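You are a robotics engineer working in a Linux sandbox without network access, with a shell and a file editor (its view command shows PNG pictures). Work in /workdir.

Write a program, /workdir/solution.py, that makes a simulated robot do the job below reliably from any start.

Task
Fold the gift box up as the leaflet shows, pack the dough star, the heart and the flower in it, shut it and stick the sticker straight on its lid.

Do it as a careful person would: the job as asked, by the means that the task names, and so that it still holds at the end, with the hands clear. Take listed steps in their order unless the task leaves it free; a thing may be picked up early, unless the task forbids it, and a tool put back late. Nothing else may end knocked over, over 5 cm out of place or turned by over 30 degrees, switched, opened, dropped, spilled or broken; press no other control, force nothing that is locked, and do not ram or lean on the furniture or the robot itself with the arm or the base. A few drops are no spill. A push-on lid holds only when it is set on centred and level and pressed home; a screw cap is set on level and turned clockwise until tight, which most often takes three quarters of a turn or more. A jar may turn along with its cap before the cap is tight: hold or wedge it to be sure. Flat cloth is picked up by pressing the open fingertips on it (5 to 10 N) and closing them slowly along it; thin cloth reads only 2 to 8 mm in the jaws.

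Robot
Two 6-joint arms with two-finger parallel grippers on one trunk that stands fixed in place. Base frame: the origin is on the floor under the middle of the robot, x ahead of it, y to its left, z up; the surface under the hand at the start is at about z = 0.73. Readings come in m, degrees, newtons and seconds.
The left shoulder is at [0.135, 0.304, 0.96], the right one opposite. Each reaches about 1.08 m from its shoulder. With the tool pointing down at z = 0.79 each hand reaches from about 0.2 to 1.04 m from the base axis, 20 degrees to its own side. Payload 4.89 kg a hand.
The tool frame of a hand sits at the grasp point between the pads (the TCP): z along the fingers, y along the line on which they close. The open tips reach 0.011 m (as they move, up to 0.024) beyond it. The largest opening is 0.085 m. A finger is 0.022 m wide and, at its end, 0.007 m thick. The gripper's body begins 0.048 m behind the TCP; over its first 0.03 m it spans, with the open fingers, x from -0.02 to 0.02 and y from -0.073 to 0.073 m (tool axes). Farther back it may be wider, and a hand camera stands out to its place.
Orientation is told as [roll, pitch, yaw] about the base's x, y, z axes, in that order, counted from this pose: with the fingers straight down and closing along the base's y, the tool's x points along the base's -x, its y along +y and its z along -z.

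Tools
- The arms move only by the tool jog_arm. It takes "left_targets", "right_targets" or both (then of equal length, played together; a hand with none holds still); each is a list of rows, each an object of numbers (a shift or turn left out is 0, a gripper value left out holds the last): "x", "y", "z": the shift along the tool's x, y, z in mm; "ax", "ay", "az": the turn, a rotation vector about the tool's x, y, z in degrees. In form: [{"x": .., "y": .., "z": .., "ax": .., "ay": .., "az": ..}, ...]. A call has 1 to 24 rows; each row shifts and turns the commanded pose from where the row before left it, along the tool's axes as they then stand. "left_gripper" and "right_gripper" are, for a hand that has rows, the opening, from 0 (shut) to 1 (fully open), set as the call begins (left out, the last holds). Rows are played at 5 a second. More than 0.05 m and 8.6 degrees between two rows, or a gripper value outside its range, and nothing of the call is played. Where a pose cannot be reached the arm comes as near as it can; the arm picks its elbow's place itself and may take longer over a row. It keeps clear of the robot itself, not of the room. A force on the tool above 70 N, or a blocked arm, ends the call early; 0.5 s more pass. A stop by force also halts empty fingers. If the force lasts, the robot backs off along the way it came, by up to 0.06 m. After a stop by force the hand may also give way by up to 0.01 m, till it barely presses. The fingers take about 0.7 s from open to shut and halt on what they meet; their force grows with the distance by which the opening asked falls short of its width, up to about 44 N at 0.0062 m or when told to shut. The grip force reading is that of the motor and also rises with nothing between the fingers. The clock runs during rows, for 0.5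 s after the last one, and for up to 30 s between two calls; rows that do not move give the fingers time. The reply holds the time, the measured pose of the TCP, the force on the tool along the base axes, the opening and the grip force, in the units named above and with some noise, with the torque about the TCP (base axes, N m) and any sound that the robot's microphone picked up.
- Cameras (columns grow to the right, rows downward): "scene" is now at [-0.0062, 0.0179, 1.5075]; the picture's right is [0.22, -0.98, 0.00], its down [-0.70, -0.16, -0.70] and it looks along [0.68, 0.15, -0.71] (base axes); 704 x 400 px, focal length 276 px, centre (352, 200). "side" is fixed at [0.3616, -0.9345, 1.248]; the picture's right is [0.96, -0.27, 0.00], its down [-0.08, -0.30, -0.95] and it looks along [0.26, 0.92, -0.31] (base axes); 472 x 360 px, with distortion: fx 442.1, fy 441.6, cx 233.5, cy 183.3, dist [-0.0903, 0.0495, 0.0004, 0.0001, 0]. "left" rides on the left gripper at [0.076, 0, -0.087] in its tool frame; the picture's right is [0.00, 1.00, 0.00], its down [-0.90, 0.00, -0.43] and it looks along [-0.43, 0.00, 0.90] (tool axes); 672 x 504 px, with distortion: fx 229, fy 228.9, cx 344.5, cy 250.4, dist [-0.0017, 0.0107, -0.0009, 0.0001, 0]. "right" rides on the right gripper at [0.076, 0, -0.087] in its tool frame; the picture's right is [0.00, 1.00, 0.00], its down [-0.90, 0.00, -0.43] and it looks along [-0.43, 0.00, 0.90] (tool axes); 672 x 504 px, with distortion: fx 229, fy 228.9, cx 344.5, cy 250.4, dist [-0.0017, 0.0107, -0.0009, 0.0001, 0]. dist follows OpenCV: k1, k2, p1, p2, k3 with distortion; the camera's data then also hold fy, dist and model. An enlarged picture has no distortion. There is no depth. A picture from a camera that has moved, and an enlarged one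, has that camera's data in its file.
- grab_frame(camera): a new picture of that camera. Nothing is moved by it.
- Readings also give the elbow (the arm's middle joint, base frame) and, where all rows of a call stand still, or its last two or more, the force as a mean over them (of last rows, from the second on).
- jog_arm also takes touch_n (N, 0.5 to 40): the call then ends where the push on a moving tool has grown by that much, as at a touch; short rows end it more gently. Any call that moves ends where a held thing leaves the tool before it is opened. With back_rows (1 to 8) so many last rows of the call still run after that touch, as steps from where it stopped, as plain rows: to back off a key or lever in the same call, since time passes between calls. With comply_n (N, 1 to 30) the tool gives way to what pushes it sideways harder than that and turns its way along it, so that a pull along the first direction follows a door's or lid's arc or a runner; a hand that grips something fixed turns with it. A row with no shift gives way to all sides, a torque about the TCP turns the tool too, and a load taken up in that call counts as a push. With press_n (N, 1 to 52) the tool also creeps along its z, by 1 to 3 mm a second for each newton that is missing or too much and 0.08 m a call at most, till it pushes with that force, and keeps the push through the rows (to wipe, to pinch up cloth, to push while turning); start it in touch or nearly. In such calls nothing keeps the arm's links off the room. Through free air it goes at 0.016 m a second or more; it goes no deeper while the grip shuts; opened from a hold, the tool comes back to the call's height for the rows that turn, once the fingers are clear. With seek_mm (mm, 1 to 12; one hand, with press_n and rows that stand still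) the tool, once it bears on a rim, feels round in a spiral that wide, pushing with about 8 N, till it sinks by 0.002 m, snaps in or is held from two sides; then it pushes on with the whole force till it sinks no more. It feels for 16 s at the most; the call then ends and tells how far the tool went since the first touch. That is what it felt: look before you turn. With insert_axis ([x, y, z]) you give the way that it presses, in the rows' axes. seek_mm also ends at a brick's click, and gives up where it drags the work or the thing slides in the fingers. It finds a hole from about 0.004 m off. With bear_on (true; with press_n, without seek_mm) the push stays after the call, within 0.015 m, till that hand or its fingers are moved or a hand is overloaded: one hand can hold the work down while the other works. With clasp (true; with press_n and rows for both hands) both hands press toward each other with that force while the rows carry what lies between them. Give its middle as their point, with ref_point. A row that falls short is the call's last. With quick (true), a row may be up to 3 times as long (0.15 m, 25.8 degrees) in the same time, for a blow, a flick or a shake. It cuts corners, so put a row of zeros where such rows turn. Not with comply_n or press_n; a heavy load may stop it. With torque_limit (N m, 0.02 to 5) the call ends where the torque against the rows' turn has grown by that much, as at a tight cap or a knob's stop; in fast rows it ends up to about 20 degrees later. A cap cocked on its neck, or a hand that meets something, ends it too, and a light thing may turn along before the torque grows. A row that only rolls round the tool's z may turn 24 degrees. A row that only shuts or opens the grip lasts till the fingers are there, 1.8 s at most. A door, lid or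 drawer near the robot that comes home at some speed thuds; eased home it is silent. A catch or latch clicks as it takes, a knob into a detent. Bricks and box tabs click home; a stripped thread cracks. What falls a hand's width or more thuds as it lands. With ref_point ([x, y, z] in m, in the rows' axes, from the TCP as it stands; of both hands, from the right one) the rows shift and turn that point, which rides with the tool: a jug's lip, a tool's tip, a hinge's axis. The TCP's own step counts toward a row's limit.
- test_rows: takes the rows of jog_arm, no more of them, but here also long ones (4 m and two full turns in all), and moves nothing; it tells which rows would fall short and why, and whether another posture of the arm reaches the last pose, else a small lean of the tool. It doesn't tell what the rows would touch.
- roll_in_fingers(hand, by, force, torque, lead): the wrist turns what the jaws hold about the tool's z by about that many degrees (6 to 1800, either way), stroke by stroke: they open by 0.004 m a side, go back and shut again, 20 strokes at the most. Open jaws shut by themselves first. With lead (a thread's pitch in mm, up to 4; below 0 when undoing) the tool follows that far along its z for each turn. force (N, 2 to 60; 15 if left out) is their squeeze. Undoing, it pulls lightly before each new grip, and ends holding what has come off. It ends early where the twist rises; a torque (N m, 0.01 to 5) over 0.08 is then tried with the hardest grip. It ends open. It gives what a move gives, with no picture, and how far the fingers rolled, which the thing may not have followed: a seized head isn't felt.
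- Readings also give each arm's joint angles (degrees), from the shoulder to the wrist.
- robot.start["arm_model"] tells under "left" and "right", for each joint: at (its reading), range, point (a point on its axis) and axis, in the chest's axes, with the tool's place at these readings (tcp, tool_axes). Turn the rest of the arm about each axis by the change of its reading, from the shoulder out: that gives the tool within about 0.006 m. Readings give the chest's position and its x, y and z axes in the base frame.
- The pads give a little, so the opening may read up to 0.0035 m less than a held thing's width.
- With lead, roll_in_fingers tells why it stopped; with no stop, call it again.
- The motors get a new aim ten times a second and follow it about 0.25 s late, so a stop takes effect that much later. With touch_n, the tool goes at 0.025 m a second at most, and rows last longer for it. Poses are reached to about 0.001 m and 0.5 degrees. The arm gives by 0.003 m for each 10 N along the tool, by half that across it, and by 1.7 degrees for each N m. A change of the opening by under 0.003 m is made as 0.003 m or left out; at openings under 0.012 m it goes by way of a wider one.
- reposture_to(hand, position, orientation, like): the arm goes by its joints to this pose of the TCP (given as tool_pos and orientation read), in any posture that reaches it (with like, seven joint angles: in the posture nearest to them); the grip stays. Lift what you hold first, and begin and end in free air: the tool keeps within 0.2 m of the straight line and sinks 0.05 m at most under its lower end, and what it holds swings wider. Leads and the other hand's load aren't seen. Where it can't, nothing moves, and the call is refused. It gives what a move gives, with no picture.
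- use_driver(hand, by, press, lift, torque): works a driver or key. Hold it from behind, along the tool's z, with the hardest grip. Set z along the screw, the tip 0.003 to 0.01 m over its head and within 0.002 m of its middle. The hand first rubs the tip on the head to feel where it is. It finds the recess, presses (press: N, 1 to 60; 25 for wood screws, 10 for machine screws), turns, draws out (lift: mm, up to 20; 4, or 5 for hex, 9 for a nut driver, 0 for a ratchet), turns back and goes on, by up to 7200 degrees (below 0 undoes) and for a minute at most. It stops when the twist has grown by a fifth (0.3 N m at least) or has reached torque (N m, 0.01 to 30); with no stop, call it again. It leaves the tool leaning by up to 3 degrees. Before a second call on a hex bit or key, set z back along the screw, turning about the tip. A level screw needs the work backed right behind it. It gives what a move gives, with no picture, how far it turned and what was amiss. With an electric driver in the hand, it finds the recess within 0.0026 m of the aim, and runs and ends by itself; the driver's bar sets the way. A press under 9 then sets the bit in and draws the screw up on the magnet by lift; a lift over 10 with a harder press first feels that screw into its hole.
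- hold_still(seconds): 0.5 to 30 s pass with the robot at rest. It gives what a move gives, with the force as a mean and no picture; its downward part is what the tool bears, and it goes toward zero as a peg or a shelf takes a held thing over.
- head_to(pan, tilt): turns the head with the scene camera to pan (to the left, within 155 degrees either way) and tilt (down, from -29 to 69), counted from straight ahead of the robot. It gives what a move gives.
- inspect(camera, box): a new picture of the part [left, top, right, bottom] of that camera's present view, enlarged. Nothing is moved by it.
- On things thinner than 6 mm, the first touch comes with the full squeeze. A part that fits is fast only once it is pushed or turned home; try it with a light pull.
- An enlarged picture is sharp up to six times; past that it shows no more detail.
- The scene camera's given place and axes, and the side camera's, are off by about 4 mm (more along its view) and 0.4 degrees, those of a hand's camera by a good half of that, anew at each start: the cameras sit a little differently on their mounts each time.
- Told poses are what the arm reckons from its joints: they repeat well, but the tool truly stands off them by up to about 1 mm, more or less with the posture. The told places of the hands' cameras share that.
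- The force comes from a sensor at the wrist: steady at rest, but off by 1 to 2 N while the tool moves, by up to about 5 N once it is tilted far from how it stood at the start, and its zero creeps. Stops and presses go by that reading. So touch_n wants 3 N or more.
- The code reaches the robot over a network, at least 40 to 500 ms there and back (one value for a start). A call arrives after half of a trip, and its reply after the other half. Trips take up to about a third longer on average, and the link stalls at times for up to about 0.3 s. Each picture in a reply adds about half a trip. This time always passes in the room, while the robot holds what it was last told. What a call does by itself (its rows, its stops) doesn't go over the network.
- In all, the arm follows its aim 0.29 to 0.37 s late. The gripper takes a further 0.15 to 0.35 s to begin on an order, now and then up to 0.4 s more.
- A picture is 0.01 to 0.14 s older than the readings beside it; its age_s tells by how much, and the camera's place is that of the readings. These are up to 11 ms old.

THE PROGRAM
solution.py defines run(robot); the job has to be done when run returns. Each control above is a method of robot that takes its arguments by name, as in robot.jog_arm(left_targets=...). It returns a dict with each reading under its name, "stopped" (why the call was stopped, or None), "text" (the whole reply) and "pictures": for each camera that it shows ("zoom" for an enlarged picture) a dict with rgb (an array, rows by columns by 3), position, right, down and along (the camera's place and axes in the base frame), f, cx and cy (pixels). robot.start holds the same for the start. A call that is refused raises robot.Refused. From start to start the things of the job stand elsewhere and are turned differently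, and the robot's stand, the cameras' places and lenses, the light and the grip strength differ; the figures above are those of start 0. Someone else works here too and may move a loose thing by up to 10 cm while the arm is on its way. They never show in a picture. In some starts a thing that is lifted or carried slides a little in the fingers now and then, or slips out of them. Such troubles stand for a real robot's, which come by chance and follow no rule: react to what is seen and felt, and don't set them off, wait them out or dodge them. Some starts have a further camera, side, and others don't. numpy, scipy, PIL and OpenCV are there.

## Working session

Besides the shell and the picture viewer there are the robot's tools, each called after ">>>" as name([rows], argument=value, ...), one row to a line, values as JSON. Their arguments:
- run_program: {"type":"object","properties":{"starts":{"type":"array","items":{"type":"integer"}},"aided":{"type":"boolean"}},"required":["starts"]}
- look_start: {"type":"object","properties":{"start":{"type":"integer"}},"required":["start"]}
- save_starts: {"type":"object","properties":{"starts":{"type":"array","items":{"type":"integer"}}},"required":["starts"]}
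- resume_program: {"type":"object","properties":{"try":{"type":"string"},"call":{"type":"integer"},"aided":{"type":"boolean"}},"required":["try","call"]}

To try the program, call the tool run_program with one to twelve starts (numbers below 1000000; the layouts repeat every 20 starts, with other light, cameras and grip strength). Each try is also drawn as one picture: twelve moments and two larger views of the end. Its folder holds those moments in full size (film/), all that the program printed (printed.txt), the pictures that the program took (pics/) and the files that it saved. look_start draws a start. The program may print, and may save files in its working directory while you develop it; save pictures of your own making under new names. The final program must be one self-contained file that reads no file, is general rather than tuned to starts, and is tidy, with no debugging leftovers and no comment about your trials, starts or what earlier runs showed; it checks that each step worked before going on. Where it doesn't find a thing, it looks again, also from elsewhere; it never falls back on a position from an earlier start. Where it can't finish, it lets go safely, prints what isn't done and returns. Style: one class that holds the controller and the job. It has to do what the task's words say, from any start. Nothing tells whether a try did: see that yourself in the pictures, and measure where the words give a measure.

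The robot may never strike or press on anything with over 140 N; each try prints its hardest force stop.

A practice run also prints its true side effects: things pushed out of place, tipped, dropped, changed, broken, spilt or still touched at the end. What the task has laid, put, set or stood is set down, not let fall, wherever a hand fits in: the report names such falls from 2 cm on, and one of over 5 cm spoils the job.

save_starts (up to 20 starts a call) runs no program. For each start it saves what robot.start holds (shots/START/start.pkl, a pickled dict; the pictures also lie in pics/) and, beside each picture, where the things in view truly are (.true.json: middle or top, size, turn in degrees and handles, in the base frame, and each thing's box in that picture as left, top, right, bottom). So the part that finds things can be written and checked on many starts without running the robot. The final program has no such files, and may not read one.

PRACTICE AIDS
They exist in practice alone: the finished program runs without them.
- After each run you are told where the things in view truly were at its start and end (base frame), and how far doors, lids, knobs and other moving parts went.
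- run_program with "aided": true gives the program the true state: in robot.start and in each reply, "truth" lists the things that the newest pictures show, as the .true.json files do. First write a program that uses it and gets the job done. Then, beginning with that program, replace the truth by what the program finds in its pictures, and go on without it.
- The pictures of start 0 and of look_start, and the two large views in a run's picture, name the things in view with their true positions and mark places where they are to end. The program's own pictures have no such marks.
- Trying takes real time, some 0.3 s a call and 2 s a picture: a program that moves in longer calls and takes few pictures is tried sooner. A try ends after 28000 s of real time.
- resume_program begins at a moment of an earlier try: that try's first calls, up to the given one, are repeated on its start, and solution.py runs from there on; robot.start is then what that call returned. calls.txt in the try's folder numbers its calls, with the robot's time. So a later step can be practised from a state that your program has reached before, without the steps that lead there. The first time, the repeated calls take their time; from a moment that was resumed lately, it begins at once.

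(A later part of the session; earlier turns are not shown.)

View /workdir/my/a.png

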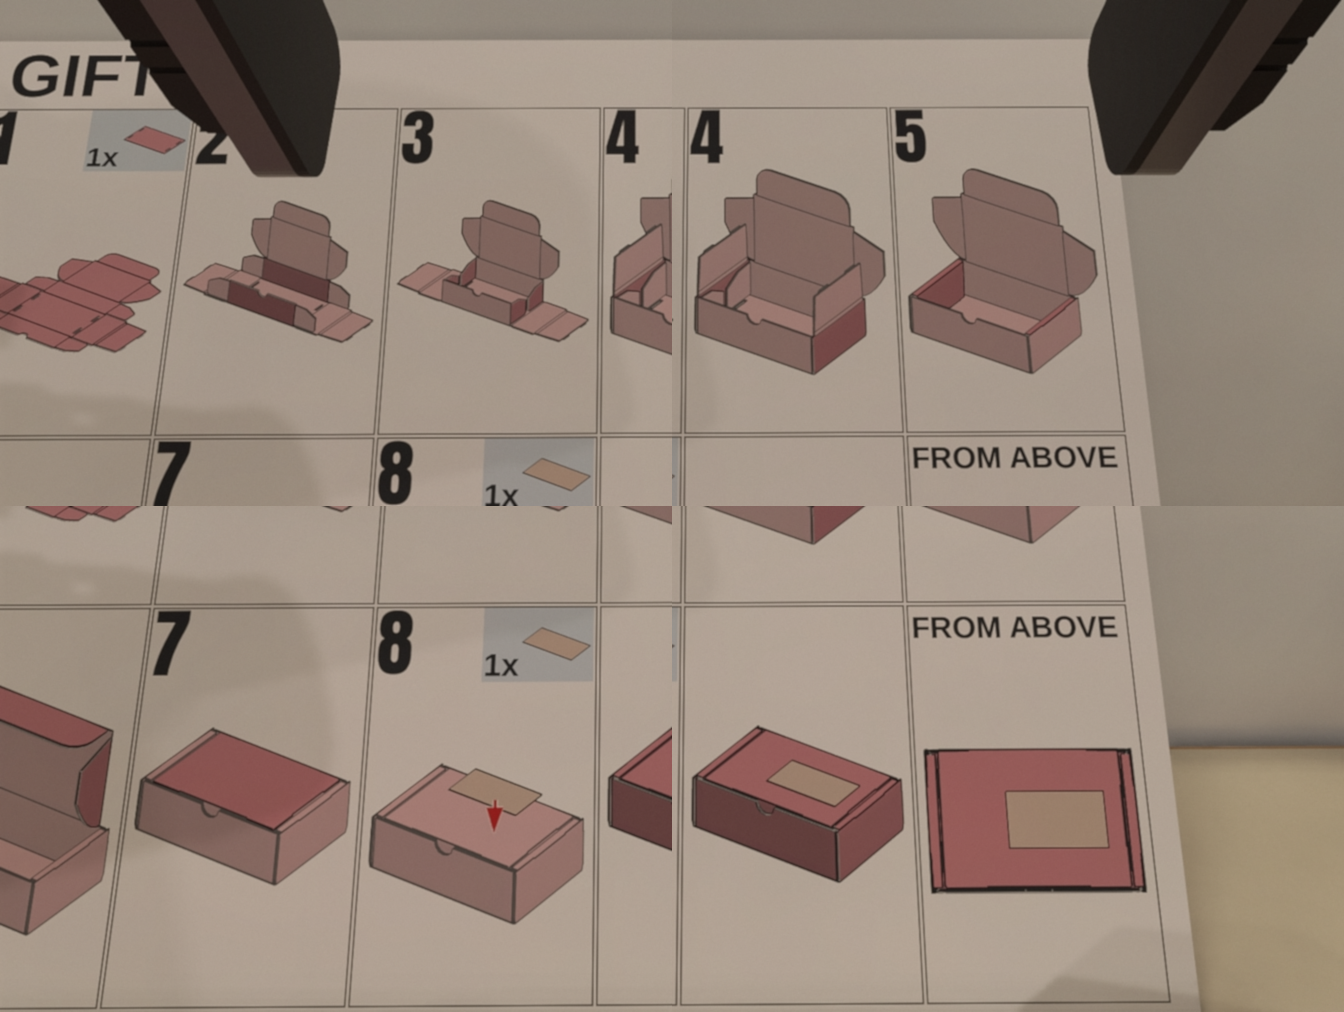

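View /workdir/my/b.png

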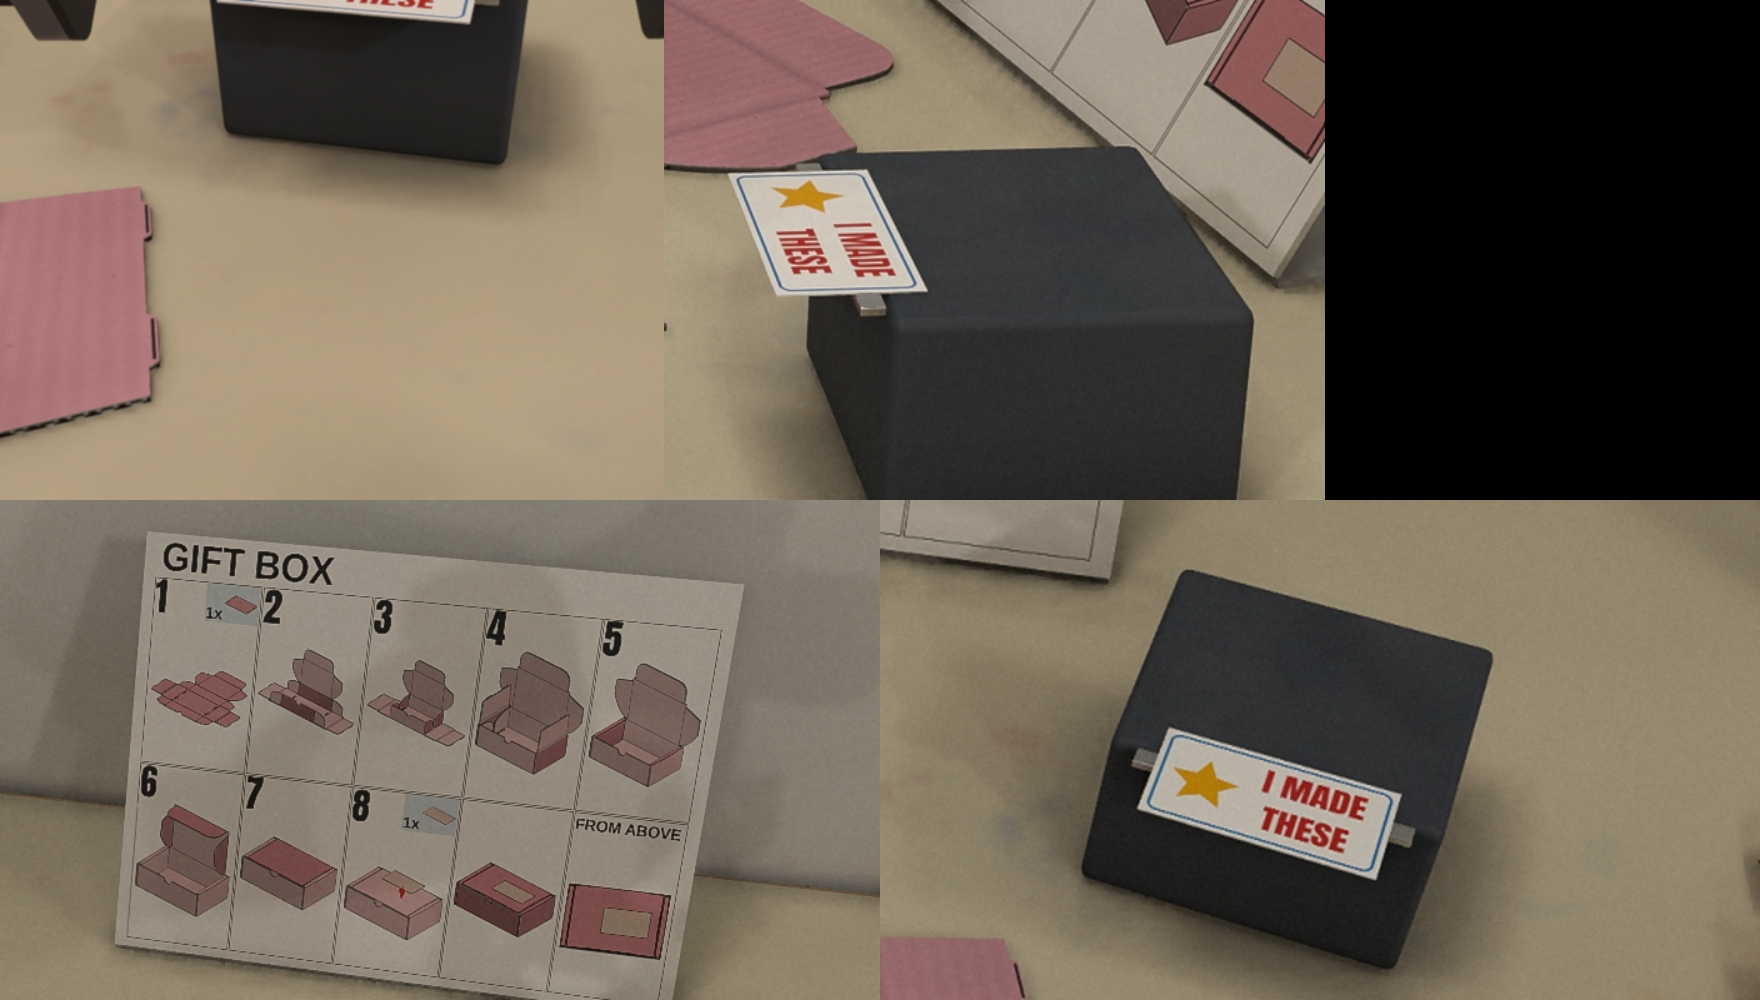

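```bash
cd /workdir; cat > my/geo.py <<'E'
import json, numpy as np, glob, collections
acc=collections.defaultdict(lambda: collections.defaultdict(list))
for s in range(20):
    T={}
    for f in glob.glob(f'shots/{s}/pics/*.true.json'):
        for e in json.load(open(f))['things']: T[e['name']]=e
    b=T['gift box']; c=np.array(b['centre']); a=np.radians(b['yaw'])
    R=np.array([[np.cos(a),-np.sin(a),0],[np.sin(a),np.cos(a),0],[0,0,1]])
    for n,e in T.items():
        if n.startswith('gift box ') :
            for k in ('centre','pivot','top'):
                if k in e: acc[n][k].append(R.T@(np.array(e[k])-c)*1000)
            if 'handles' in e: acc[n]['handle'].append(R.T@(np.array(e['handles'][0])-c)*1000)
            if 'axis' in e: acc[n]['axis'].append(R.T@np.array(e['axis']))
    if 'sticker feeder' in T:
        f=T['sticker feeder']; st=T['sticker']; a=np.radians(f['yaw'])
        R=np.array([[np.cos(a),-np.sin(a),0],[np.sin(a),np.cos(a),0],[0,0,1]])
        print(s,f,R.T@(np.array(st['centre'])-f['centre'])*1000,st['yaw'])
for n in sorted(acc):
    print(n,len(acc[n]['centre']),{k:np.round(np.mean(v,0),1).tolist() for k,v in acc[n].items() if v})
E
python3 my/geo.py
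```

```text
1 {'name': 'sticker feeder', 'centre': [0.757, -0.342, 0.767], 'size': [0.12, 0.118, 0.075], 'yaw': -117.0, 'tilt': 0, 'foot_top_z': [0.73, 0.805]} [  0.45831083 -60.3720958   38.        ] -117.0
5 {'name': 'sticker feeder', 'centre': [0.678, -0.227, 0.767], 'size': [0.12, 0.118, 0.075], 'yaw': -92.0, 'tilt': 0, 'foot_top_z': [0.73, 0.805], 'box': [-8, 194, 26, 254]} [  1.09457898 -59.99834912  38.        ] -92.0
12 {'name': 'sticker feeder', 'centre': [0.673, -0.356, 0.767], 'size': [0.12, 0.118, 0.075], 'yaw': -59.0, 'tilt': 0, 'foot_top_z': [0.73, 0.805], 'box': [-8, 203, 28, 255]} [  0.3052445  -59.68171266  38.        ] -59.0
13 {'name': 'sticker feeder', 'centre': [0.695, -0.339, 0.767], 'size': [0.12, 0.118, 0.075], 'yaw': -91.0, 'tilt': 0, 'foot_top_z': [0.73, 0.805]} [ -0.952551   -60.02576652  38.        ] -91.0
14 {'name': 'sticker feeder', 'centre': [0.77, -0.329, 0.767], 'size': [0.12, 0.118, 0.075], 'yaw': -119.0, 'tilt': 0, 'foot_top_z': [0.73, 0.805]} [  0.33093837 -60.41432347  38.        ] -119.0
17 {'name': 'sticker feeder', 'centre': [0.653, -0.28, 0.767], 'size': [0.12, 0.118, 0.075], 'yaw': -117.0, 'tilt': 0, 'foot_top_z': [0.73, 0.805]} [ 4.32033311e-03 -5.94810893e+01  3.80000000e+01] -117.0
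18 {'name': 'sticker feeder', 'centre': [0.61, -0.306, 0.767], 'size': [0.12, 0.118, 0.075], 'yaw': -83.0, 'tilt': 0, 'foot_top_z': [0.73, 0.805], 'box': [-8, 200, 90, 278]} [ -0.36433754 -60.4058545   38.        ] -83.0
19 {'name': 'sticker feeder', 'centre': [0.68, -0.183, 0.767], 'size': [0.12, 0.118, 0.075], 'yaw': -57.0, 'tilt': 0, 'foot_top_z': [0.73, 0.805], 'box': [-9, 252, 57, 332]} [ -0.93913261 -60.20064809  38.        ] -57.0
gift box back wall 7 {'centre': [0.2, 84.4, 0.0], 'pivot': [0.4, 56.2, 0.0], 'axis': [1.0, -0.0, 0.0]}
gift box front wall 8 {'centre': [-0.4, -83.7, 0.0], 'pivot': [0.0, -56.5, 0.0], 'axis': [-1.0, 0.0, 0.0]}
gift box inside 0 {'top': [-0.1, 4.0, 2.0]}
gift box left back ear 5 {'centre': [-109.6, 82.9, 0.0], 'pivot': [-85.0, 84.9, 0.0], 'handle': [-129.3, 78.8, 0.0], 'axis': [-0.0, 1.0, 0.0]}
gift box left front ear 6 {'centre': [-109.9, -82.2, 0.0], 'pivot': [-85.2, -84.2, 0.0], 'handle': [-129.6, -78.2, 0.0], 'axis': [-0.0, 1.0, 0.0]}
gift box left inner wall 7 {'centre': [-177.1, 0.6, 0.0], 'pivot': [-150.1, 0.6, 0.0], 'handle': [-196.3, 0.5, 0.0], 'axis': [0.0, 1.0, 0.0]}
gift box left lid wing 1 {'centre': [-98.3, 166.6, 0.0], 'pivot': [-78.2, 163.9, 0.0], 'handle': [-115.9, 178.3, 0.0], 'axis': [-0.0, 1.0, 0.0]}
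gift box left outer wall 5 {'centre': [-115.6, 0.6, 0.0], 'pivot': [-88.0, 0.6, 0.0], 'axis': [-0.0, 1.0, 0.0]}
gift box left wall top 6 {'centre': [-147.0, 0.6, 0.0], 'pivot': [-143.0, 0.6, 0.0], 'axis': [-0.0, 1.0, 0.0]}
gift box lid 5 {'centre': [-0.2, 166.4, 0.0], 'pivot': [-0.0, 111.4, 0.0], 'axis': [1.0, -0.0, 0.0]}
gift box right back ear 15 {'centre': [109.8, 82.3, 0.0], 'pivot': [85.0, 84.5, 0.0], 'handle': [129.5, 78.4, 0.0], 'axis': [-0.0, -1.0, 0.0]}
gift box right front ear 12 {'centre': [109.6, -83.0, 0.0], 'pivot': [84.7, -85.0, 0.0], 'handle': [129.3, -78.9, 0.0], 'axis': [-0.0, -1.0, 0.0]}
gift box right inner wall 15 {'centre': [177.3, -0.3, 0.0], 'pivot': [150.2, -0.3, 0.0], 'handle': [196.4, -0.4, 0.0], 'axis': [-0.0, -1.0, 0.0]}
gift box right lid wing 9 {'centre': [97.3, 167.3, 0.0], 'pivot': [77.0, 164.5, 0.0], 'handle': [115.2, 179.3, 0.0], 'axis': [-0.0, -1.0, 0.0]}
gift box right outer wall 16 {'centre': [116.1, -0.1, 0.0], 'pivot': [88.3, -0.3, 0.0], 'axis': [-0.0, -1.0, 0.0]}
gift box right wall top 16 {'centre': [146.9, -0.1, 0.0], 'pivot': [143.2, -0.2, 0.0], 'axis': [-0.0, -1.0, 0.0]}
gift box tuck flap 2 {'centre': [0.3, 245.2, 0.0], 'pivot': [-0.0, 220.7, 0.0], 'handle': [0.0, 261.2, 0.0], 'axis': [1.0, -0.0, 0.0]}
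```

```bash
cd /workdir; cat > my/lib.py <<'E'
import numpy as np, cv2, pickle
from scipy.spatial.transform import Rotation as Rot
R0=np.diag([-1.,1,-1])
np.set_printoptions(precision=1,suppress=True,linewidth=200)
def rot(ax,deg):
    v={'x':[1,0,0],'y':[0,1,0],'z':[0,0,1]}[ax] if isinstance(ax,str) else ax
    v=np.array(v,float); return Rot.from_rotvec(v/np.linalg.norm(v)*np.radians(deg)).as_matrix()
def V(*a): return np.array(a,float)
class Dev:
    """all lengths in mm"""
    def __init__(s,robot):
        s.robot=robot; s.r=robot.start; s.cmd={}; s.T={}; s.n=0
        s.note(s.r)
        for h in ('left','right'): s.cmd[h]=s.pose(h)
    def note(s,r):
        if 'left_tool_pos' in r: s.r=r
        t=r.get('truth')
        if t:
            if isinstance(t,dict): t=t.get('things',t)
            s.fresh=set()
            for e in t: s.T[e['name']]=e; s.fresh.add(e['name'])
        return r
    def pose(s,h):
        return V(*s.r[h+'_tool_pos'])*1000, Rot.from_euler('xyz',s.r[h+'_orientation'],degrees=True).as_matrix()@R0
    def force(s,h): return V(*s.r[h+'_ft_force'])
    def boxframe(s):
        b=s.T['gift box']; s.Bp=V(*b['centre'])*1000; s.Bp[2]=730; s.BR=rot('z',b['yaw'])
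    def W(s,p,R): return s.Bp+s.BR@V(*p), s.BR@R
    def inbox(s,h): return s.BR.T@(s.pose(h)[0]-s.Bp)
    def move(s,left=None,right=None,gl=None,gr=None,step=45,turn=8,wait=0,**kw):
        paths={h:([p] if isinstance(p,tuple) else p) for h,p in (('left',left),('right',right)) if p is not None}
        K=max(len(p) for p in paths.values())
        rows={h:[] for h in paths}; cur={h:s.cmd[h] for h in paths}
        for k in range(K):
            n=1; seg={}
            for h,pa in paths.items():
                p2,R2=pa[min(k,len(pa)-1)]; p,R=cur[h]
                rv=Rot.from_matrix(R.T@R2).as_rotvec(); seg[h]=(p2-p,rv,R)
                n=max(n,int(np.ceil(np.linalg.norm(p2-p)/step-1e-6)),int(np.ceil(np.degrees(np.linalg.norm(rv))/turn-1e-6)))
                cur[h]=(p2,R2)
            for h,(d,rv,R) in seg.items():
                for i in range(n):
                    t=R.T@d/n; a=np.degrees(rv)/n
                    rows[h].append(dict(zip(('x','y','z','ax','ay','az'),map(float,[*t,*a]))))
                    R=R@Rot.from_rotvec(rv/n).as_matrix()
        for h in rows: rows[h]+=[dict(x=0.)]*wait
        N=len(next(iter(rows.values())))
        for i in range(0,N,24):
            a={h+'_targets':rows[h][i:i+24] for h in rows}
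            if i==0:
                if gl is not None: a['left_gripper']=gl
                if gr is not None: a['right_gripper']=gr
            r=s.note(s.robot.jog_arm(**a,**kw))
            if r['stopped']:
                print('  stopped:',r['stopped'])
                for h in paths: s.cmd[h]=s.pose(h)
                return r
        for h in paths: s.cmd[h]=cur[h]
        for l in r['text'].split('\n'):
            if ':' not in l or 'sound' in l or 'short' in l or 'heard' in l: print('  TXT',l)
        return r
    def sync(s,h): s.cmd[h]=s.pose(h)
    def hold(s,t=0.5): return s.note(s.robot.hold_still(seconds=t))
    def angles(s):
        ab=lambda n:''.join(w[0] if w not in('lid','top','tuck','wing') else w[0].upper() for w in n.split()[2:])
        return ' '.join(f"{ab(n)}={e['now']:.0f}" for n,e in sorted(s.T.items()) if 'now' in e and n in s.fresh and n.startswith('gift'))
    def log(s,tag='',hs=('left','right')):
        b=s.T.get('gift box')
        o=f"{tag} t={s.r['t']}"
        for h in hs: o+=f" | {h[0]} {s.inbox(h)} F{s.BR.T@s.force(h)} o{s.r[h+'_opening']*1000:.1f}"
        if b: o+=f" | box {s.BR.T@(V(*b['centre'])*1000-s.Bp)} y{b['yaw']} tl{b['tilt']} "+s.angles()
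        print(o)
    def project(s,pic,P):
        d=(np.array(P,float)/1000-pic['position']); z=d@pic['along']
        return V(pic['cx']+pic['f']*(d@pic['right'])/z, pic['cy']+pic['f']*(d@pic['down'])/z)
    def zoom(s,cam,P,half=100,tag=''):
        pic=s.robot.start['pictures'].get(cam) or s.cams[cam]
        u=s.project(pic,P); d=np.linalg.norm(np.array(P)/1000-pic['position']); w=pic['f']*half/1000/d
        H,Wd=pic['rgb'].shape[:2]; h=w*H/Wd
        r=s.note(s.robot.inspect(camera=cam,box=[int(u[0]-w),int(u[1]-h),int(u[0]+w),int(u[1]+h)]))
        s.save(r['pictures']['zoom'],tag); return r['pictures']['zoom']
    def grab(s,cam,tag=''):
        r=s.note(s.robot.grab_frame(camera=cam)); s.save(r['pictures'][cam],tag); return r['pictures'][cam]
    def save(s,pic,tag):
        s.n+=1; pickle.dump((pic,dict(s.T),{k:v for k,v in s.r.items() if k!='pictures'}),open(f'p{s.n:03d}_{tag}.pkl','wb'))
def tool(z,y):
    z=V(*z); z/=np.linalg.norm(z); y=V(*y); y=y-z*(y@z); y/=np.linalg.norm(y)
    return np.column_stack([np.cross(y,z),y,z])
E
cat > my/e1.py <<'E'
def run(robot):
    d=Dev(robot); d.boxframe()
    print(type(robot.start['truth']))
    # camera straight down above the blank
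    Rv=tool([0,-0.43,-0.9],[-1,0,0])
    Rv=tool([0,0.43,-0.9],[-1,0,0])
    for c in ([0,60,300],):
        p=V(*c)-Rv@V(76,0,-87)
        d.move(right=d.W(p,Rv),gr=1); d.hold()
        pic=d.grab('right','top')
        for bx in ([170,40,340,170],[340,40,510,170],[170,150,340,280],[340,150,510,280]):
            r=robot.inspect(camera='right',box=bx); d.save(r['pictures']['zoom'],'top')
    for c in ([0,250,300],):
        p=V(*c)-Rv@V(76,0,-87)
        d.move(right=d.W(p,Rv),gr=1); d.hold()
        for bx in ([170,110,340,240],[340,110,510,240]):
            r=robot.inspect(camera='right',box=bx); d.save(r['pictures']['zoom'],'top')
    # gripper shape
    d.move(right=(V(500,-500,1000),R0),gr=1); d.hold()
    d.zoom('side',V(500,-500,1060),170,'g')
    d.move(right=(V(500,-500,1000),rot('z',75)@R0),gr=1); d.hold()
    d.zoom('side',V(500,-500,1060),170,'g')
    d.move(right=(V(500,-500,1000),rot('z',75)@R0),gr=0,wait=5); d.hold()
    d.zoom('side',V(500,-500,1060),170,'g')
    d.zoom('side',V(500,-500,1010),60,'g')
    print(d.r['text'])
E
cat my/lib.py my/e1.py > solution.py
```

```text
(no output)
```

>>> run_program(starts=[0], aided=true)

```text
start 0: the program ran to its end; ended at 29 s after 21 calls; force stops 0; side effects: none; picture: runs/004_start0/film.png
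truly, at the start (base frame, m): gift box middle [0.629, 0.135, 0.731], turned -76.0 degrees; dough star middle [0.602, 0.493, 0.739], turned 108.0 degrees; gift box inside top [0.633, 0.136, 0.733], turned -76.0 degrees; heart middle [0.852, 0.459, 0.739], turned 79.0 degrees; flower middle [0.61, 0.393, 0.739], turned -91.0 degrees; sticker middle [0.746, -0.132, 0.805], turned -103.0 degrees; gift box right front ear middle [0.575, 0.009, 0.731], turned to -0.0 degrees (shut 90.0, open 0.0); leg piece middle [0.629, 0.599, 0.735], turned 25.0 degrees; dough bead middle [0.63, 0.7, 0.748], turned 90.0 degrees; gift box right outer wall middle [0.657, 0.023, 0.731], turned to -0.0 degrees (shut 90.0, open 0.0); gift box front wall middle [0.548, 0.115, 0.731], turned to 0.0 degrees (shut 90.0, open 0.0); gift box right wall top middle [0.665, -0.007, 0.731], turned to 0.0 degrees (shut 90.0, open 0.0); dough bead middle [0.71, 0.585, 0.748], turned 90.0 degrees; gift box right inner wall middle [0.672, -0.037, 0.731], turned to 0.0 degrees (shut 90.0, open 0.0); gift box right back ear middle [0.736, 0.049, 0.731], turned to 0.0 degrees (shut 90.0, open 0.0); dough bead middle [0.62, 0.79, 0.748], turned 90.0 degrees
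truly, at the end (base frame, m): gift box middle [0.629, 0.135, 0.731], turned -76.0 degrees; dough star middle [0.602, 0.493, 0.739], turned 108.0 degrees; gift box inside top [0.633, 0.136, 0.733], turned -76.0 degrees; heart middle [0.852, 0.459, 0.739], turned 79.0 degrees; flower middle [0.61, 0.393, 0.739], turned -91.0 degrees; sticker middle [0.746, -0.132, 0.805], turned -103.0 degrees; leg piece middle [0.629, 0.599, 0.735], turned 25.0 degrees; dough bead middle [0.63, 0.7, 0.748], turned 90.0 degrees; dough bead middle [0.71, 0.585, 0.748], turned 90.0 degrees; dough bead middle [0.62, 0.79, 0.748], turned 90.0 degrees; yellow two-by-three brick middle [0.629, -0.447, 0.742], turned 90.0 degrees; black round brick middle [0.618, -0.389, 0.742], turned 90.0 degrees; tail knob middle [0.81, 0.585, 0.747], turned -90.0 degrees; black round brick middle [0.617, -0.337, 0.742], turned -92.0 degrees; gift box left inner wall middle [0.586, 0.307, 0.731], turned to 0.0 degrees (shut 90.0, open 0.0); white two-by-two brick middle [0.693, -0.441, 0.742], turned 90.0 degrees
truly, parts that move: gift box right front ear turns from 90 (shut) to 0 (open) degrees: -0 at the start, -0 to -0 on the way, -0 at the end; gift box right outer wall turns from 90 (shut) to 0 (open) degrees: -0 at the start, -0 to -0 on the way, -0 at the end; gift box front wall turns from 90 (shut) to 0 (open) degrees: 0 at the start, 0 to 0 on the way, 0 at the end; gift box right wall top turns from 90 (shut) to 0 (open) degrees: 0 at the start, 0 to 0 on the way, 0 at the end; gift box right inner wall turns from 90 (shut) to 0 (open) degrees: 0 at the start, 0 to 0 on the way, 0 at the end; gift box right back ear turns from 90 (shut) to 0 (open) degrees: 0 at the start, 0 to 0 on the way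, 0 at the end; gift box lid turns from 90 (shut) to 0 (open) degrees: -0 at the start, -0 to -0 on the way, -0 at the end; gift box tuck flap turns from 90 (shut) to 0 (open) degrees: -0 at the start, -0 to -0 on the way, -0 at the end
<class 'list'>
  TXT right hand out of reach, approached as far as the arm can: row 2 (row 2: joint 3 at its end (1 is at the shoulder); short by 0.026 m and 0.0 degrees)
t: 27.5
left_tool_pos: [0.5597, 0.5819, 1.0518]
left_orientation: [0.0, 0.0, 0.0]
left_ft_force: [0.1, -0.4, 0.1]
left_mean force: [-0.03, -0.4, 0.03]
left_ft_torque: [0.08, 0.03, 0.0]
left_opening: 0.0852
left_gripper_force: 0.0
left_joint angles: [-32.7, 3.6, 0.0, 99.7, 103.3, 90.0, -32.8]
left_elbow: [0.0859, 0.4289, 1.3841]
right_tool_pos: [0.3646, -0.5336, 0.9978]
right_orientation: [-0.1, -0.2, 75.1]
right_ft_force: [0.2, 0.0, 0.3]
right_mean force: [0.28, -0.05, 0.3]
right_ft_torque: [0.0, 0.03, 0.0]
right_opening: 0.0
right_gripper_force: 26.7
right_joint angles: [-45.0, -25.4, 0.0, 130.8, 105.4, 89.8, -120.1]
right_elbow: [-0.064, -0.286, 1.344]
chest position: [0.0001, -0.0001, 0.96]
chest axes: [[1.0, 0.0, 0.0], [0.0, 1.0, 0.0], [0.0, 0.0, 1.0]]
head pan, tilt: [12.6, 45.5]
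```

```bash
cd /workdir; ls runs/004_start0; cat > my/ortho.py <<'E'
import pickle,glob,numpy as np,cv2,sys
from scipy.spatial.transform import Rotation as Rot
def proj(pic,P):
    d=P-pic['position']; z=d@pic['along']; x=d@pic['right']/z; y=d@pic['down']/z
    if 'dist' in pic:
        k1,k2,p1,p2,k3=pic['dist']; r2=x*x+y*y; g=1+r2*(k1+r2*(k2+r2*k3))
        x,y=x*g+2*p1*x*y+p2*(r2+2*x*x), y*g+p1*(r2+2*y*y)+2*p2*x*y
    return pic['cx']+pic['f']*x, pic['cy']+pic.get('fy',pic['f'])*y
fs=sorted(glob.glob('runs/004_start0/p*_top.pkl'))
S=3.5
X,Y=np.meshgrid(np.arange(-220,220,1/S),np.arange(285,-125,-1/S))
out=np.zeros(X.shape+(3,),np.uint8)
for f in fs[:5]:
    pic,T,r=pickle.load(open(f,'rb'))
    b=T['gift box']; R=Rot.from_euler('z',b['yaw'],degrees=True).as_matrix()
    P=np.stack([X,Y,X*0],-1)/1000@R.T+[*b['centre'][:2],0.733]
    u,v=proj(pic,P)
    im=cv2.remap(pic['rgb'],u.astype('f4'),v.astype('f4'),cv2.INTER_CUBIC)
    m=(u>2)&(u<pic['rgb'].shape[1]-3)&(v>2)&(v<pic['rgb'].shape[0]-3)
    out[m]=im[m]
out=out[:,:,::-1].copy()
for x in range(-200,201,50):
    for y in range(-100,281,50):
        cv2.drawMarker(out,(int((x+220)*S),int((285-y)*S)),(0,255,0),0,8)
cv2.imwrite('my/a.png',out)
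E
python3 my/ortho.py
```

```text
calls.txt
film
film.png
p001_top.pkl
p002_top.pkl
p003_top.pkl
p004_top.pkl
p005_top.pkl
p006_top.pkl
p007_top.pkl
p008_g.pkl
p009_g.pkl
p010_g.pkl
p011_g.pkl
pics
printed.txt
solution.py
```

View /workdir/my/a.png

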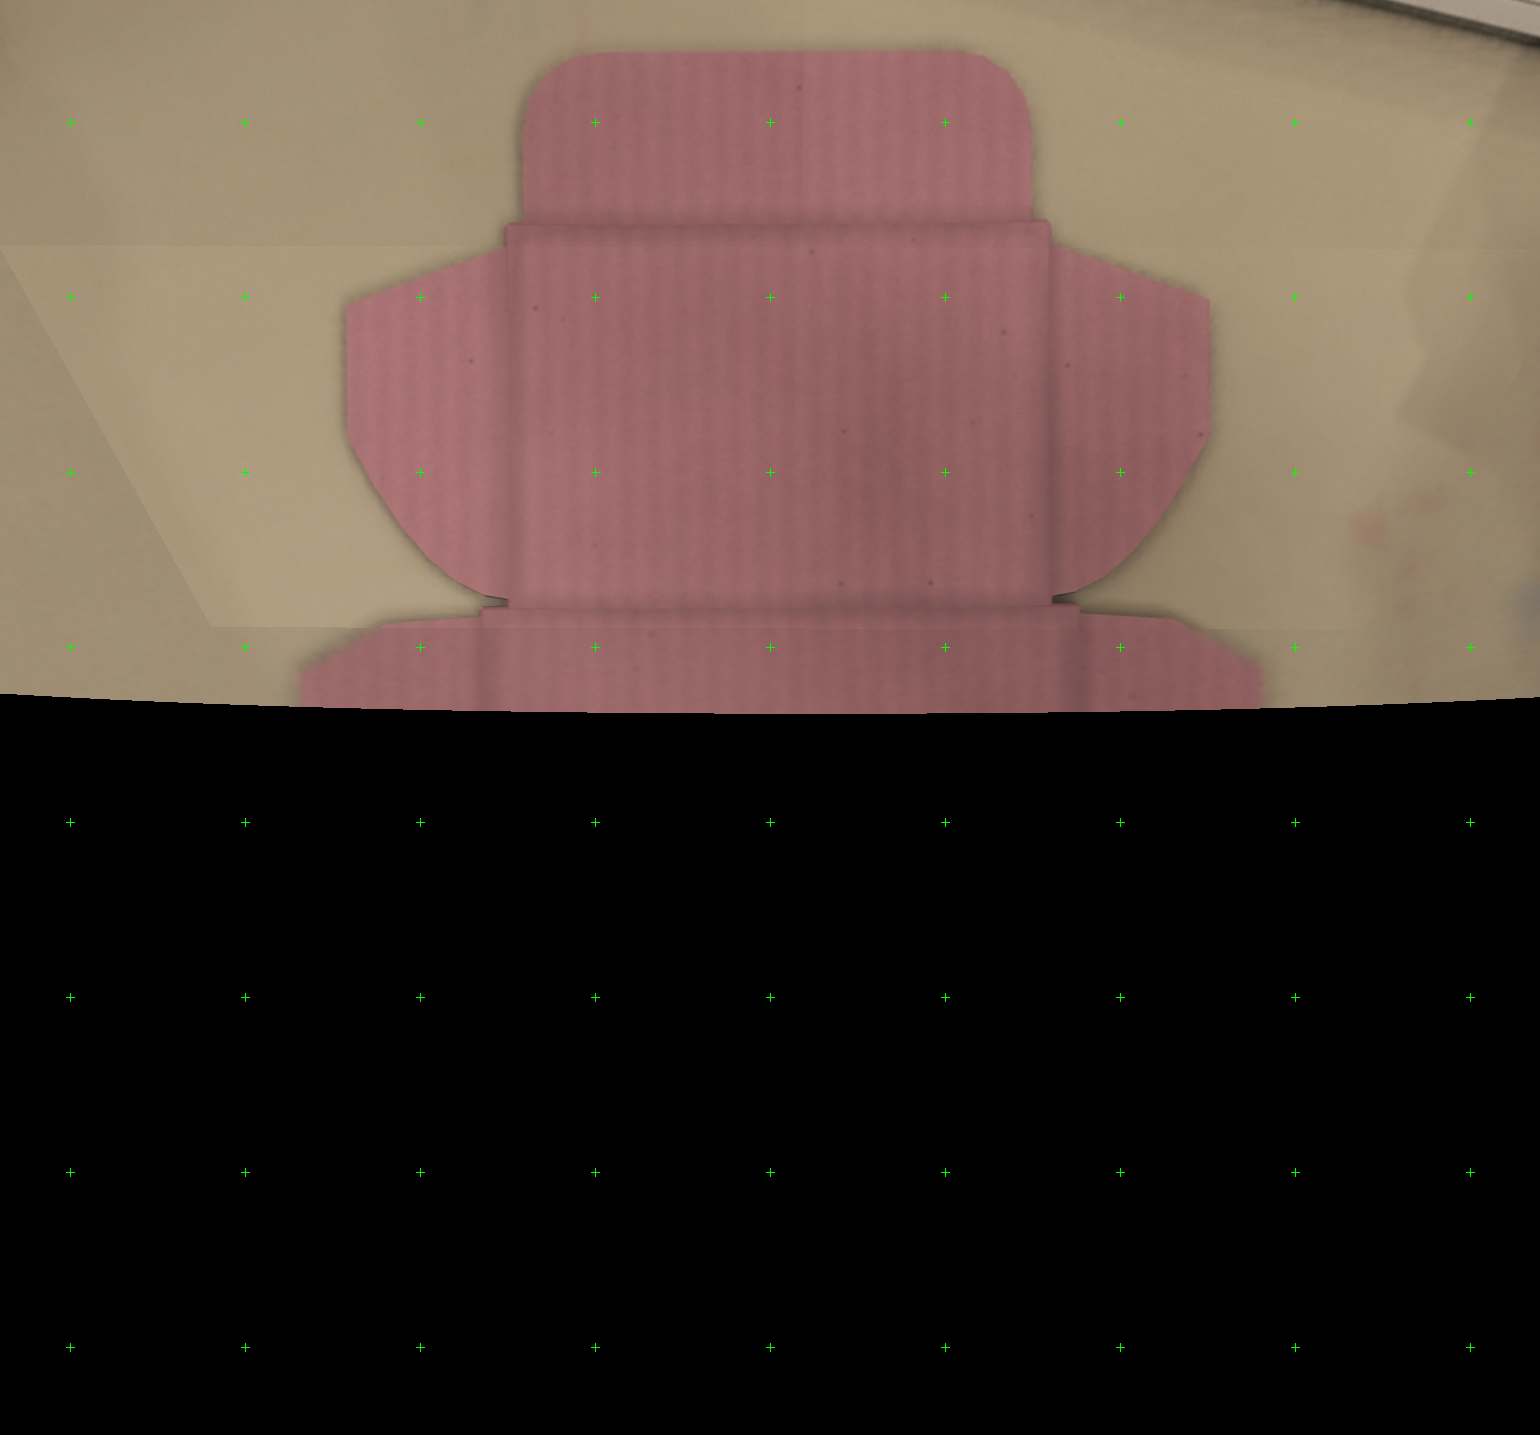

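```bash
cd /workdir; cat > my/show.py <<'E'
import pickle,glob,numpy as np,cv2,sys,os
# show.py run pattern cols scale
run=sorted(glob.glob('runs/*'))[-1] if sys.argv[1]=='l' else glob.glob(f'runs/{int(sys.argv[1]):03d}_*')[0]
pat=sys.argv[2] if len(sys.argv)>2 else '*'
cols=int(sys.argv[3]) if len(sys.argv)>3 else 3
W=int(sys.argv[4]) if len(sys.argv)>4 else 420
fs=sorted(glob.glob(f'{run}/p[0-9]*.pkl'))
if ':' in pat:
    a,b=pat.split(':'); fs=fs[int(a or 0):int(b or 999)]
elif pat!='*': fs=[f for f in fs if any(p in os.path.basename(f) for p in pat.split(','))]
ims=[]
for f in fs:
    im=pickle.load(open(f,'rb'))[0]['rgb'][:,:,::-1]
    im=np.clip(255*(im/255.)**0.8,0,255).astype('u1')
    k=min(W/im.shape[1],W*0.76/im.shape[0]); im=cv2.resize(im,None,fx=k,fy=k,interpolation=cv2.INTER_AREA if k<1 else cv2.INTER_CUBIC)
    o=np.zeros((int(W*0.76)+1,W+1,3),'u1'); o[:im.shape[0],:im.shape[1]]=im
    cv2.putText(o,os.path.basename(f)[1:-4],(3,14),0,0.5,(0,255,255),1); ims.append(o)
while len(ims)%cols: ims.append(ims[0]*0)
cv2.imwrite('my/a.png',np.vstack([np.hstack(ims[i:i+cols]) for i in range(0,len(ims),cols)]))
print(run,len(fs))
E
python3 my/show.py l _g 4 300
python3 - <<'E'
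s=open('/workdir/my/lib.py').read()
s=s.replace("""        for h in paths: s.cmd[h]=cur[h]
""","""        for h in paths: s.cmd[h]=cur[h] if 'short' not in r['text'] else s.pose(h)
""")
open('/workdir/my/lib.py','w').write(s)
E
cat > my/e1.py <<'E'
def run(robot):
    d=Dev(robot); d.boxframe()
    Rv=tool([0,-0.43,-0.9],[-1,0,0])
    for c in ([0,20,300],):
        p=V(*c)-Rv@V(76,0,-87)
        d.move(right=d.W(p,Rv),gr=1); d.hold()
        pic=d.grab('right','top')
        for bx in ([170,130,350,266],[335,130,515,266],[170,230,350,366],[335,230,515,366]):
            r=robot.inspect(camera='right',box=bx); d.save(r['pictures']['zoom'],'top')
    P=V(500,-400,950)
    d.move(right=(P,rot('z',-15)@R0),gr=1); d.hold()
    d.zoom('side',P+V(0,0,70),150,'g')
    d.move(right=(P,rot('z',75)@R0),gr=1); d.hold()
    d.zoom('side',P+V(0,0,70),150,'g')
    d.move(right=(P,rot('z',75)@R0),gr=0,wait=5); d.hold()
    d.zoom('side',P+V(0,0,70),150,'g')
    d.zoom('side',P+V(0,0,10),60,'g')
    # horizontal view of the fingers
    P=V(500,-400,1248)
    v=P-V(361.6,-934.5,1248); v/=np.linalg.norm(v); 
    P=V(500,-400,1100)
    z=V(0,0,-1); v=P-V(361.6,-934.5,1248); v/=np.linalg.norm(v); z=z-v*(z@v)
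    R=tool(z,-np.cross(z,v)*1)
    if (R@V(0,1,0))[0]>0: R=tool(z,np.cross(z,v))
    for g in (0,0.3,1):
        d.move(right=(P,R),gr=g,wait=5); d.hold()
        d.zoom('side',P-R[:,2]*30,90,'h')
    d.move(right=(P,R@rot('z',90)),gr=0,wait=5); d.hold()
    d.zoom('side',P-R[:,2]*60,150,'h')
E
cat my/lib.py my/e1.py > solution.py
```

```text
runs/004_start0 4
```

>>> run_program(starts=[0], aided=true)

```text
start 0: the program ran to its end; ended at 45 s after 29 calls; force stops 0; side effects: none; picture: runs/005_start0/film.png
truly, at the start (base frame, m): gift box middle [0.629, 0.135, 0.731], turned -76.0 degrees; dough star middle [0.602, 0.493, 0.739], turned 108.0 degrees; gift box inside top [0.633, 0.136, 0.733], turned -76.0 degrees; heart middle [0.852, 0.459, 0.739], turned 79.0 degrees; flower middle [0.61, 0.393, 0.739], turned -91.0 degrees; sticker middle [0.746, -0.132, 0.805], turned -103.0 degrees; gift box right front ear middle [0.575, 0.009, 0.731], turned to -0.0 degrees (shut 90.0, open 0.0); leg piece middle [0.629, 0.599, 0.735], turned 25.0 degrees; dough bead middle [0.63, 0.7, 0.748], turned 90.0 degrees; gift box right outer wall middle [0.657, 0.023, 0.731], turned to -0.0 degrees (shut 90.0, open 0.0); gift box front wall middle [0.548, 0.115, 0.731], turned to 0.0 degrees (shut 90.0, open 0.0); gift box right wall top middle [0.665, -0.007, 0.731], turned to 0.0 degrees (shut 90.0, open 0.0); dough bead middle [0.71, 0.585, 0.748], turned 90.0 degrees; gift box right inner wall middle [0.672, -0.037, 0.731], turned to 0.0 degrees (shut 90.0, open 0.0); gift box right back ear middle [0.736, 0.049, 0.731], turned to 0.0 degrees (shut 90.0, open 0.0); dough bead middle [0.62, 0.79, 0.748], turned 90.0 degrees
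truly, at the end (base frame, m): gift box middle [0.629, 0.135, 0.731], turned -76.0 degrees; dough star middle [0.602, 0.493, 0.739], turned 108.0 degrees; gift box inside top [0.633, 0.136, 0.733], turned -76.0 degrees; heart middle [0.852, 0.459, 0.739], turned 79.0 degrees; flower middle [0.61, 0.393, 0.739], turned -91.0 degrees; sticker middle [0.746, -0.132, 0.805], turned -103.0 degrees; leg piece middle [0.629, 0.599, 0.735], turned 25.0 degrees; dough bead middle [0.63, 0.7, 0.748], turned 90.0 degrees; dough bead middle [0.71, 0.585, 0.748], turned 90.0 degrees; dough bead middle [0.62, 0.79, 0.748], turned 90.0 degrees; black round brick middle [0.618, -0.389, 0.742], turned 90.0 degrees; black round brick middle [0.617, -0.337, 0.742], turned -92.0 degrees; yellow two-by-three brick middle [0.629, -0.447, 0.742], turned 90.0 degrees; tail knob middle [0.81, 0.585, 0.747], turned -90.0 degrees; yellow two-by-four brick middle [0.693, -0.365, 0.742], turned -92.0 degrees; white two-by-two brick middle [0.693, -0.441, 0.742], turned 90.0 degrees
truly, parts that move: gift box right front ear turns from 90 (shut) to 0 (open) degrees: -0 at the start, -0 to -0 on the way, -0 at the end; gift box right outer wall turns from 90 (shut) to 0 (open) degrees: -0 at the start, -0 to -0 on the way, -0 at the end; gift box front wall turns from 90 (shut) to 0 (open) degrees: 0 at the start, 0 to 0 on the way, 0 at the end; gift box right wall top turns from 90 (shut) to 0 (open) degrees: 0 at the start, 0 to 0 on the way, 0 at the end; gift box right inner wall turns from 90 (shut) to 0 (open) degrees: 0 at the start, 0 to 0 on the way, 0 at the end; gift box right back ear turns from 90 (shut) to 0 (open) degrees: 0 at the start, 0 to 0 on the way, 0 at the end; gift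 box back wall turns from 90 (shut) to 0 (open) degrees: -0 at the start, -0 to -0 on the way, -0 at the end; gift box left outer wall turns from 90 (shut) to 0 (open) degrees: -0 at the start, -0 to -0 on the way, -0 at the end
  TXT right hand out of reach, approached as far as the arm can: row 5 (row 5: joint 3 at its end (1 is at the shoulder); short by 0.038 m and 5.0 degrees)
```

```bash
cd /workdir; sed -i "s/004_start0/005_start0/; s/S=3.5/S=3/; s/np.arange(285,-125/np.arange(125,-125/; s/(285-y)/(125-y)/" my/ortho.py; python3 my/ortho.py; cp my/a.png my/b.png; python3 my/show.py l _g,_h 4 400
```

```text
runs/005_start0 8
```

View /workdir/my/b.png

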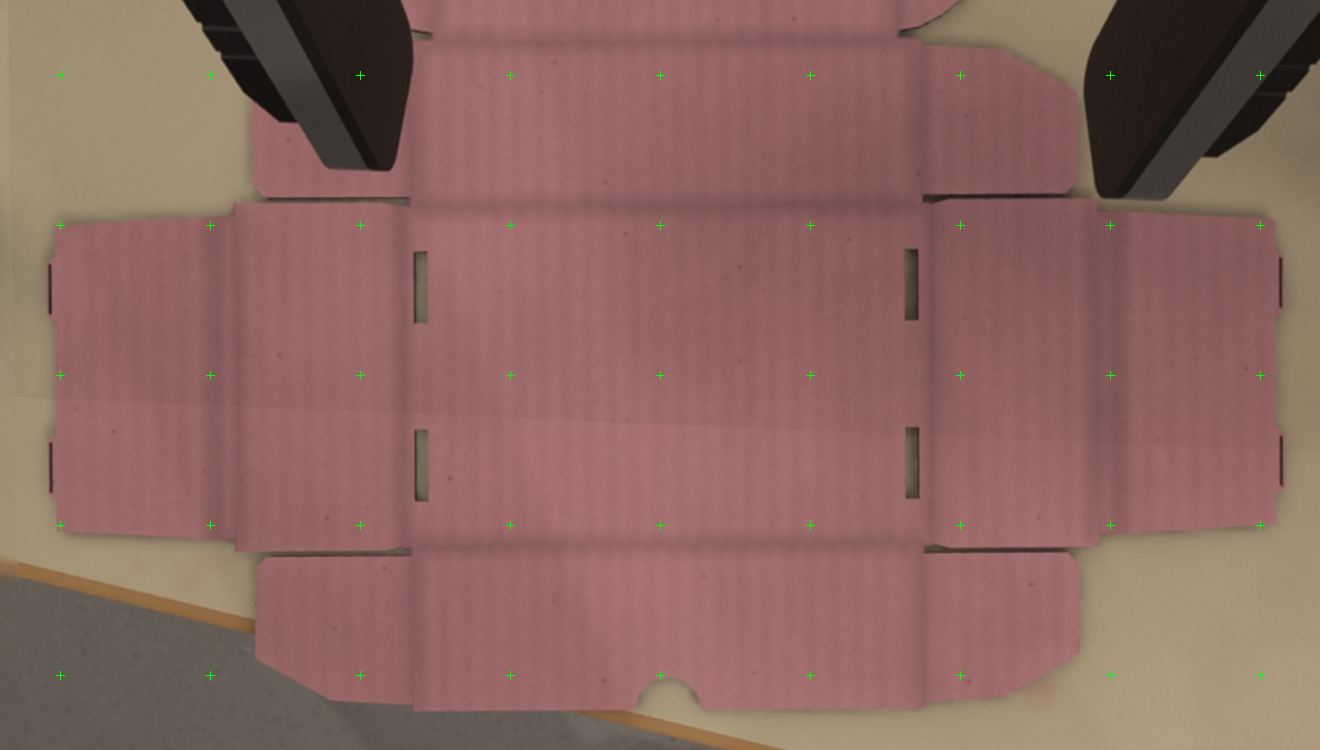

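View /workdir/my/a.png

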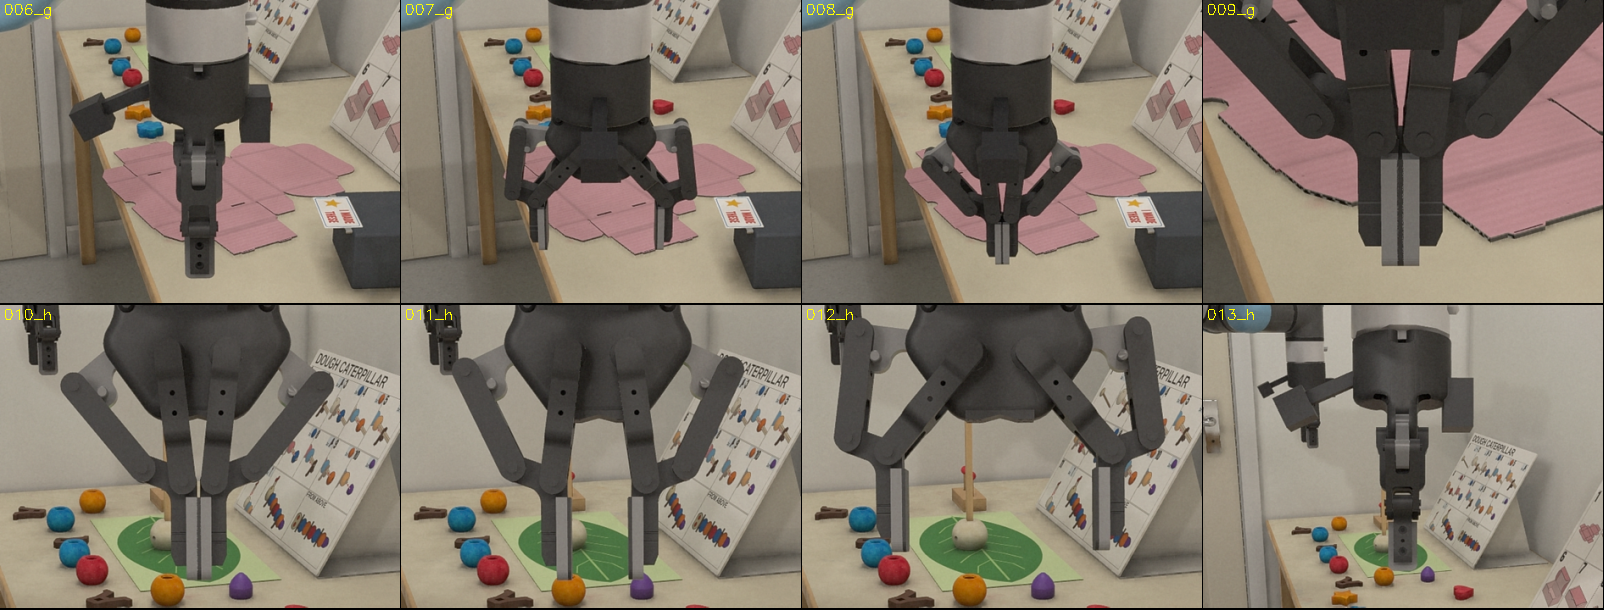

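```bash
cd /workdir; cat >> my/lib.py <<'E'
TIP=24.0
def tip(p,R):
    return V(*p)-R[:,2]*TIP,R
E
cat > my/e2.py <<'E'
def run(robot):
    d=Dev(robot); d.boxframe()
    RL=tool([0.5,0,-0.866],[0,1,0])   # closing along box y, camera on ...
    print('cam side',RL[:,0]*100)
    RL=tool([0.5,0,-0.866],[0,-1,0]) if RL[0,0]>0 else RL
    RL=rot('z',0)@RL
    RR=tool([0,0,-1],[-1,0,0])
    d.move(left=d.W(*tip([-50,20,120],RL)),right=d.W(*tip([50,-128,100],RR)),gl=0,gr=0)
    d.move(left=d.W(*tip([-50,20,20],RL)),right=d.W(*tip([50,-128,12],RR)))
    d.hold(); d.log('above')
    d.move(left=d.W(*tip([-50,20,0],RL)),touch_n=15,step=2); d.hold(); d.log('hold')
    d.move(right=d.W(*tip([50,-128,-5],RR)),touch_n=3,step=1); d.hold(); d.log('table')
    z=d.inbox('right')[2]+1.0
    P=lambda x,y,z:d.W([x,y,z],RR)
    d.move(right=P(50,-128,z)); d.hold(); d.log('up')
    d.move(right=P(50,-115,z),touch_n=4,step=1); d.hold(); d.log('edge')
    y=d.inbox('right')[1]
    d.zoom('side',d.W([50,-80,30],RR)[0],120,'edge')
    for a in (3,6,10,15,20,30,45):
        a_=np.radians(a)
        d.move(right=P(50,y+55*(1-np.cos(a_))+1.5*np.sin(a_)*0,z+55*np.sin(a_)),step=2); d.hold(); d.log(f'a{a}')
    d.zoom('side',d.W([50,-80,30],RR)[0],120,'lift')
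    d.log('lift')
    d.move(right=P(50,-140,z+45)); d.hold(2); 
    d.zoom('side',d.W([50,-80,30],RR)[0],120,'rel'); d.log('rel')
    print(d.r['text'])
E
cat my/lib.py my/e2.py > solution.py
```

```text
(no output)
```

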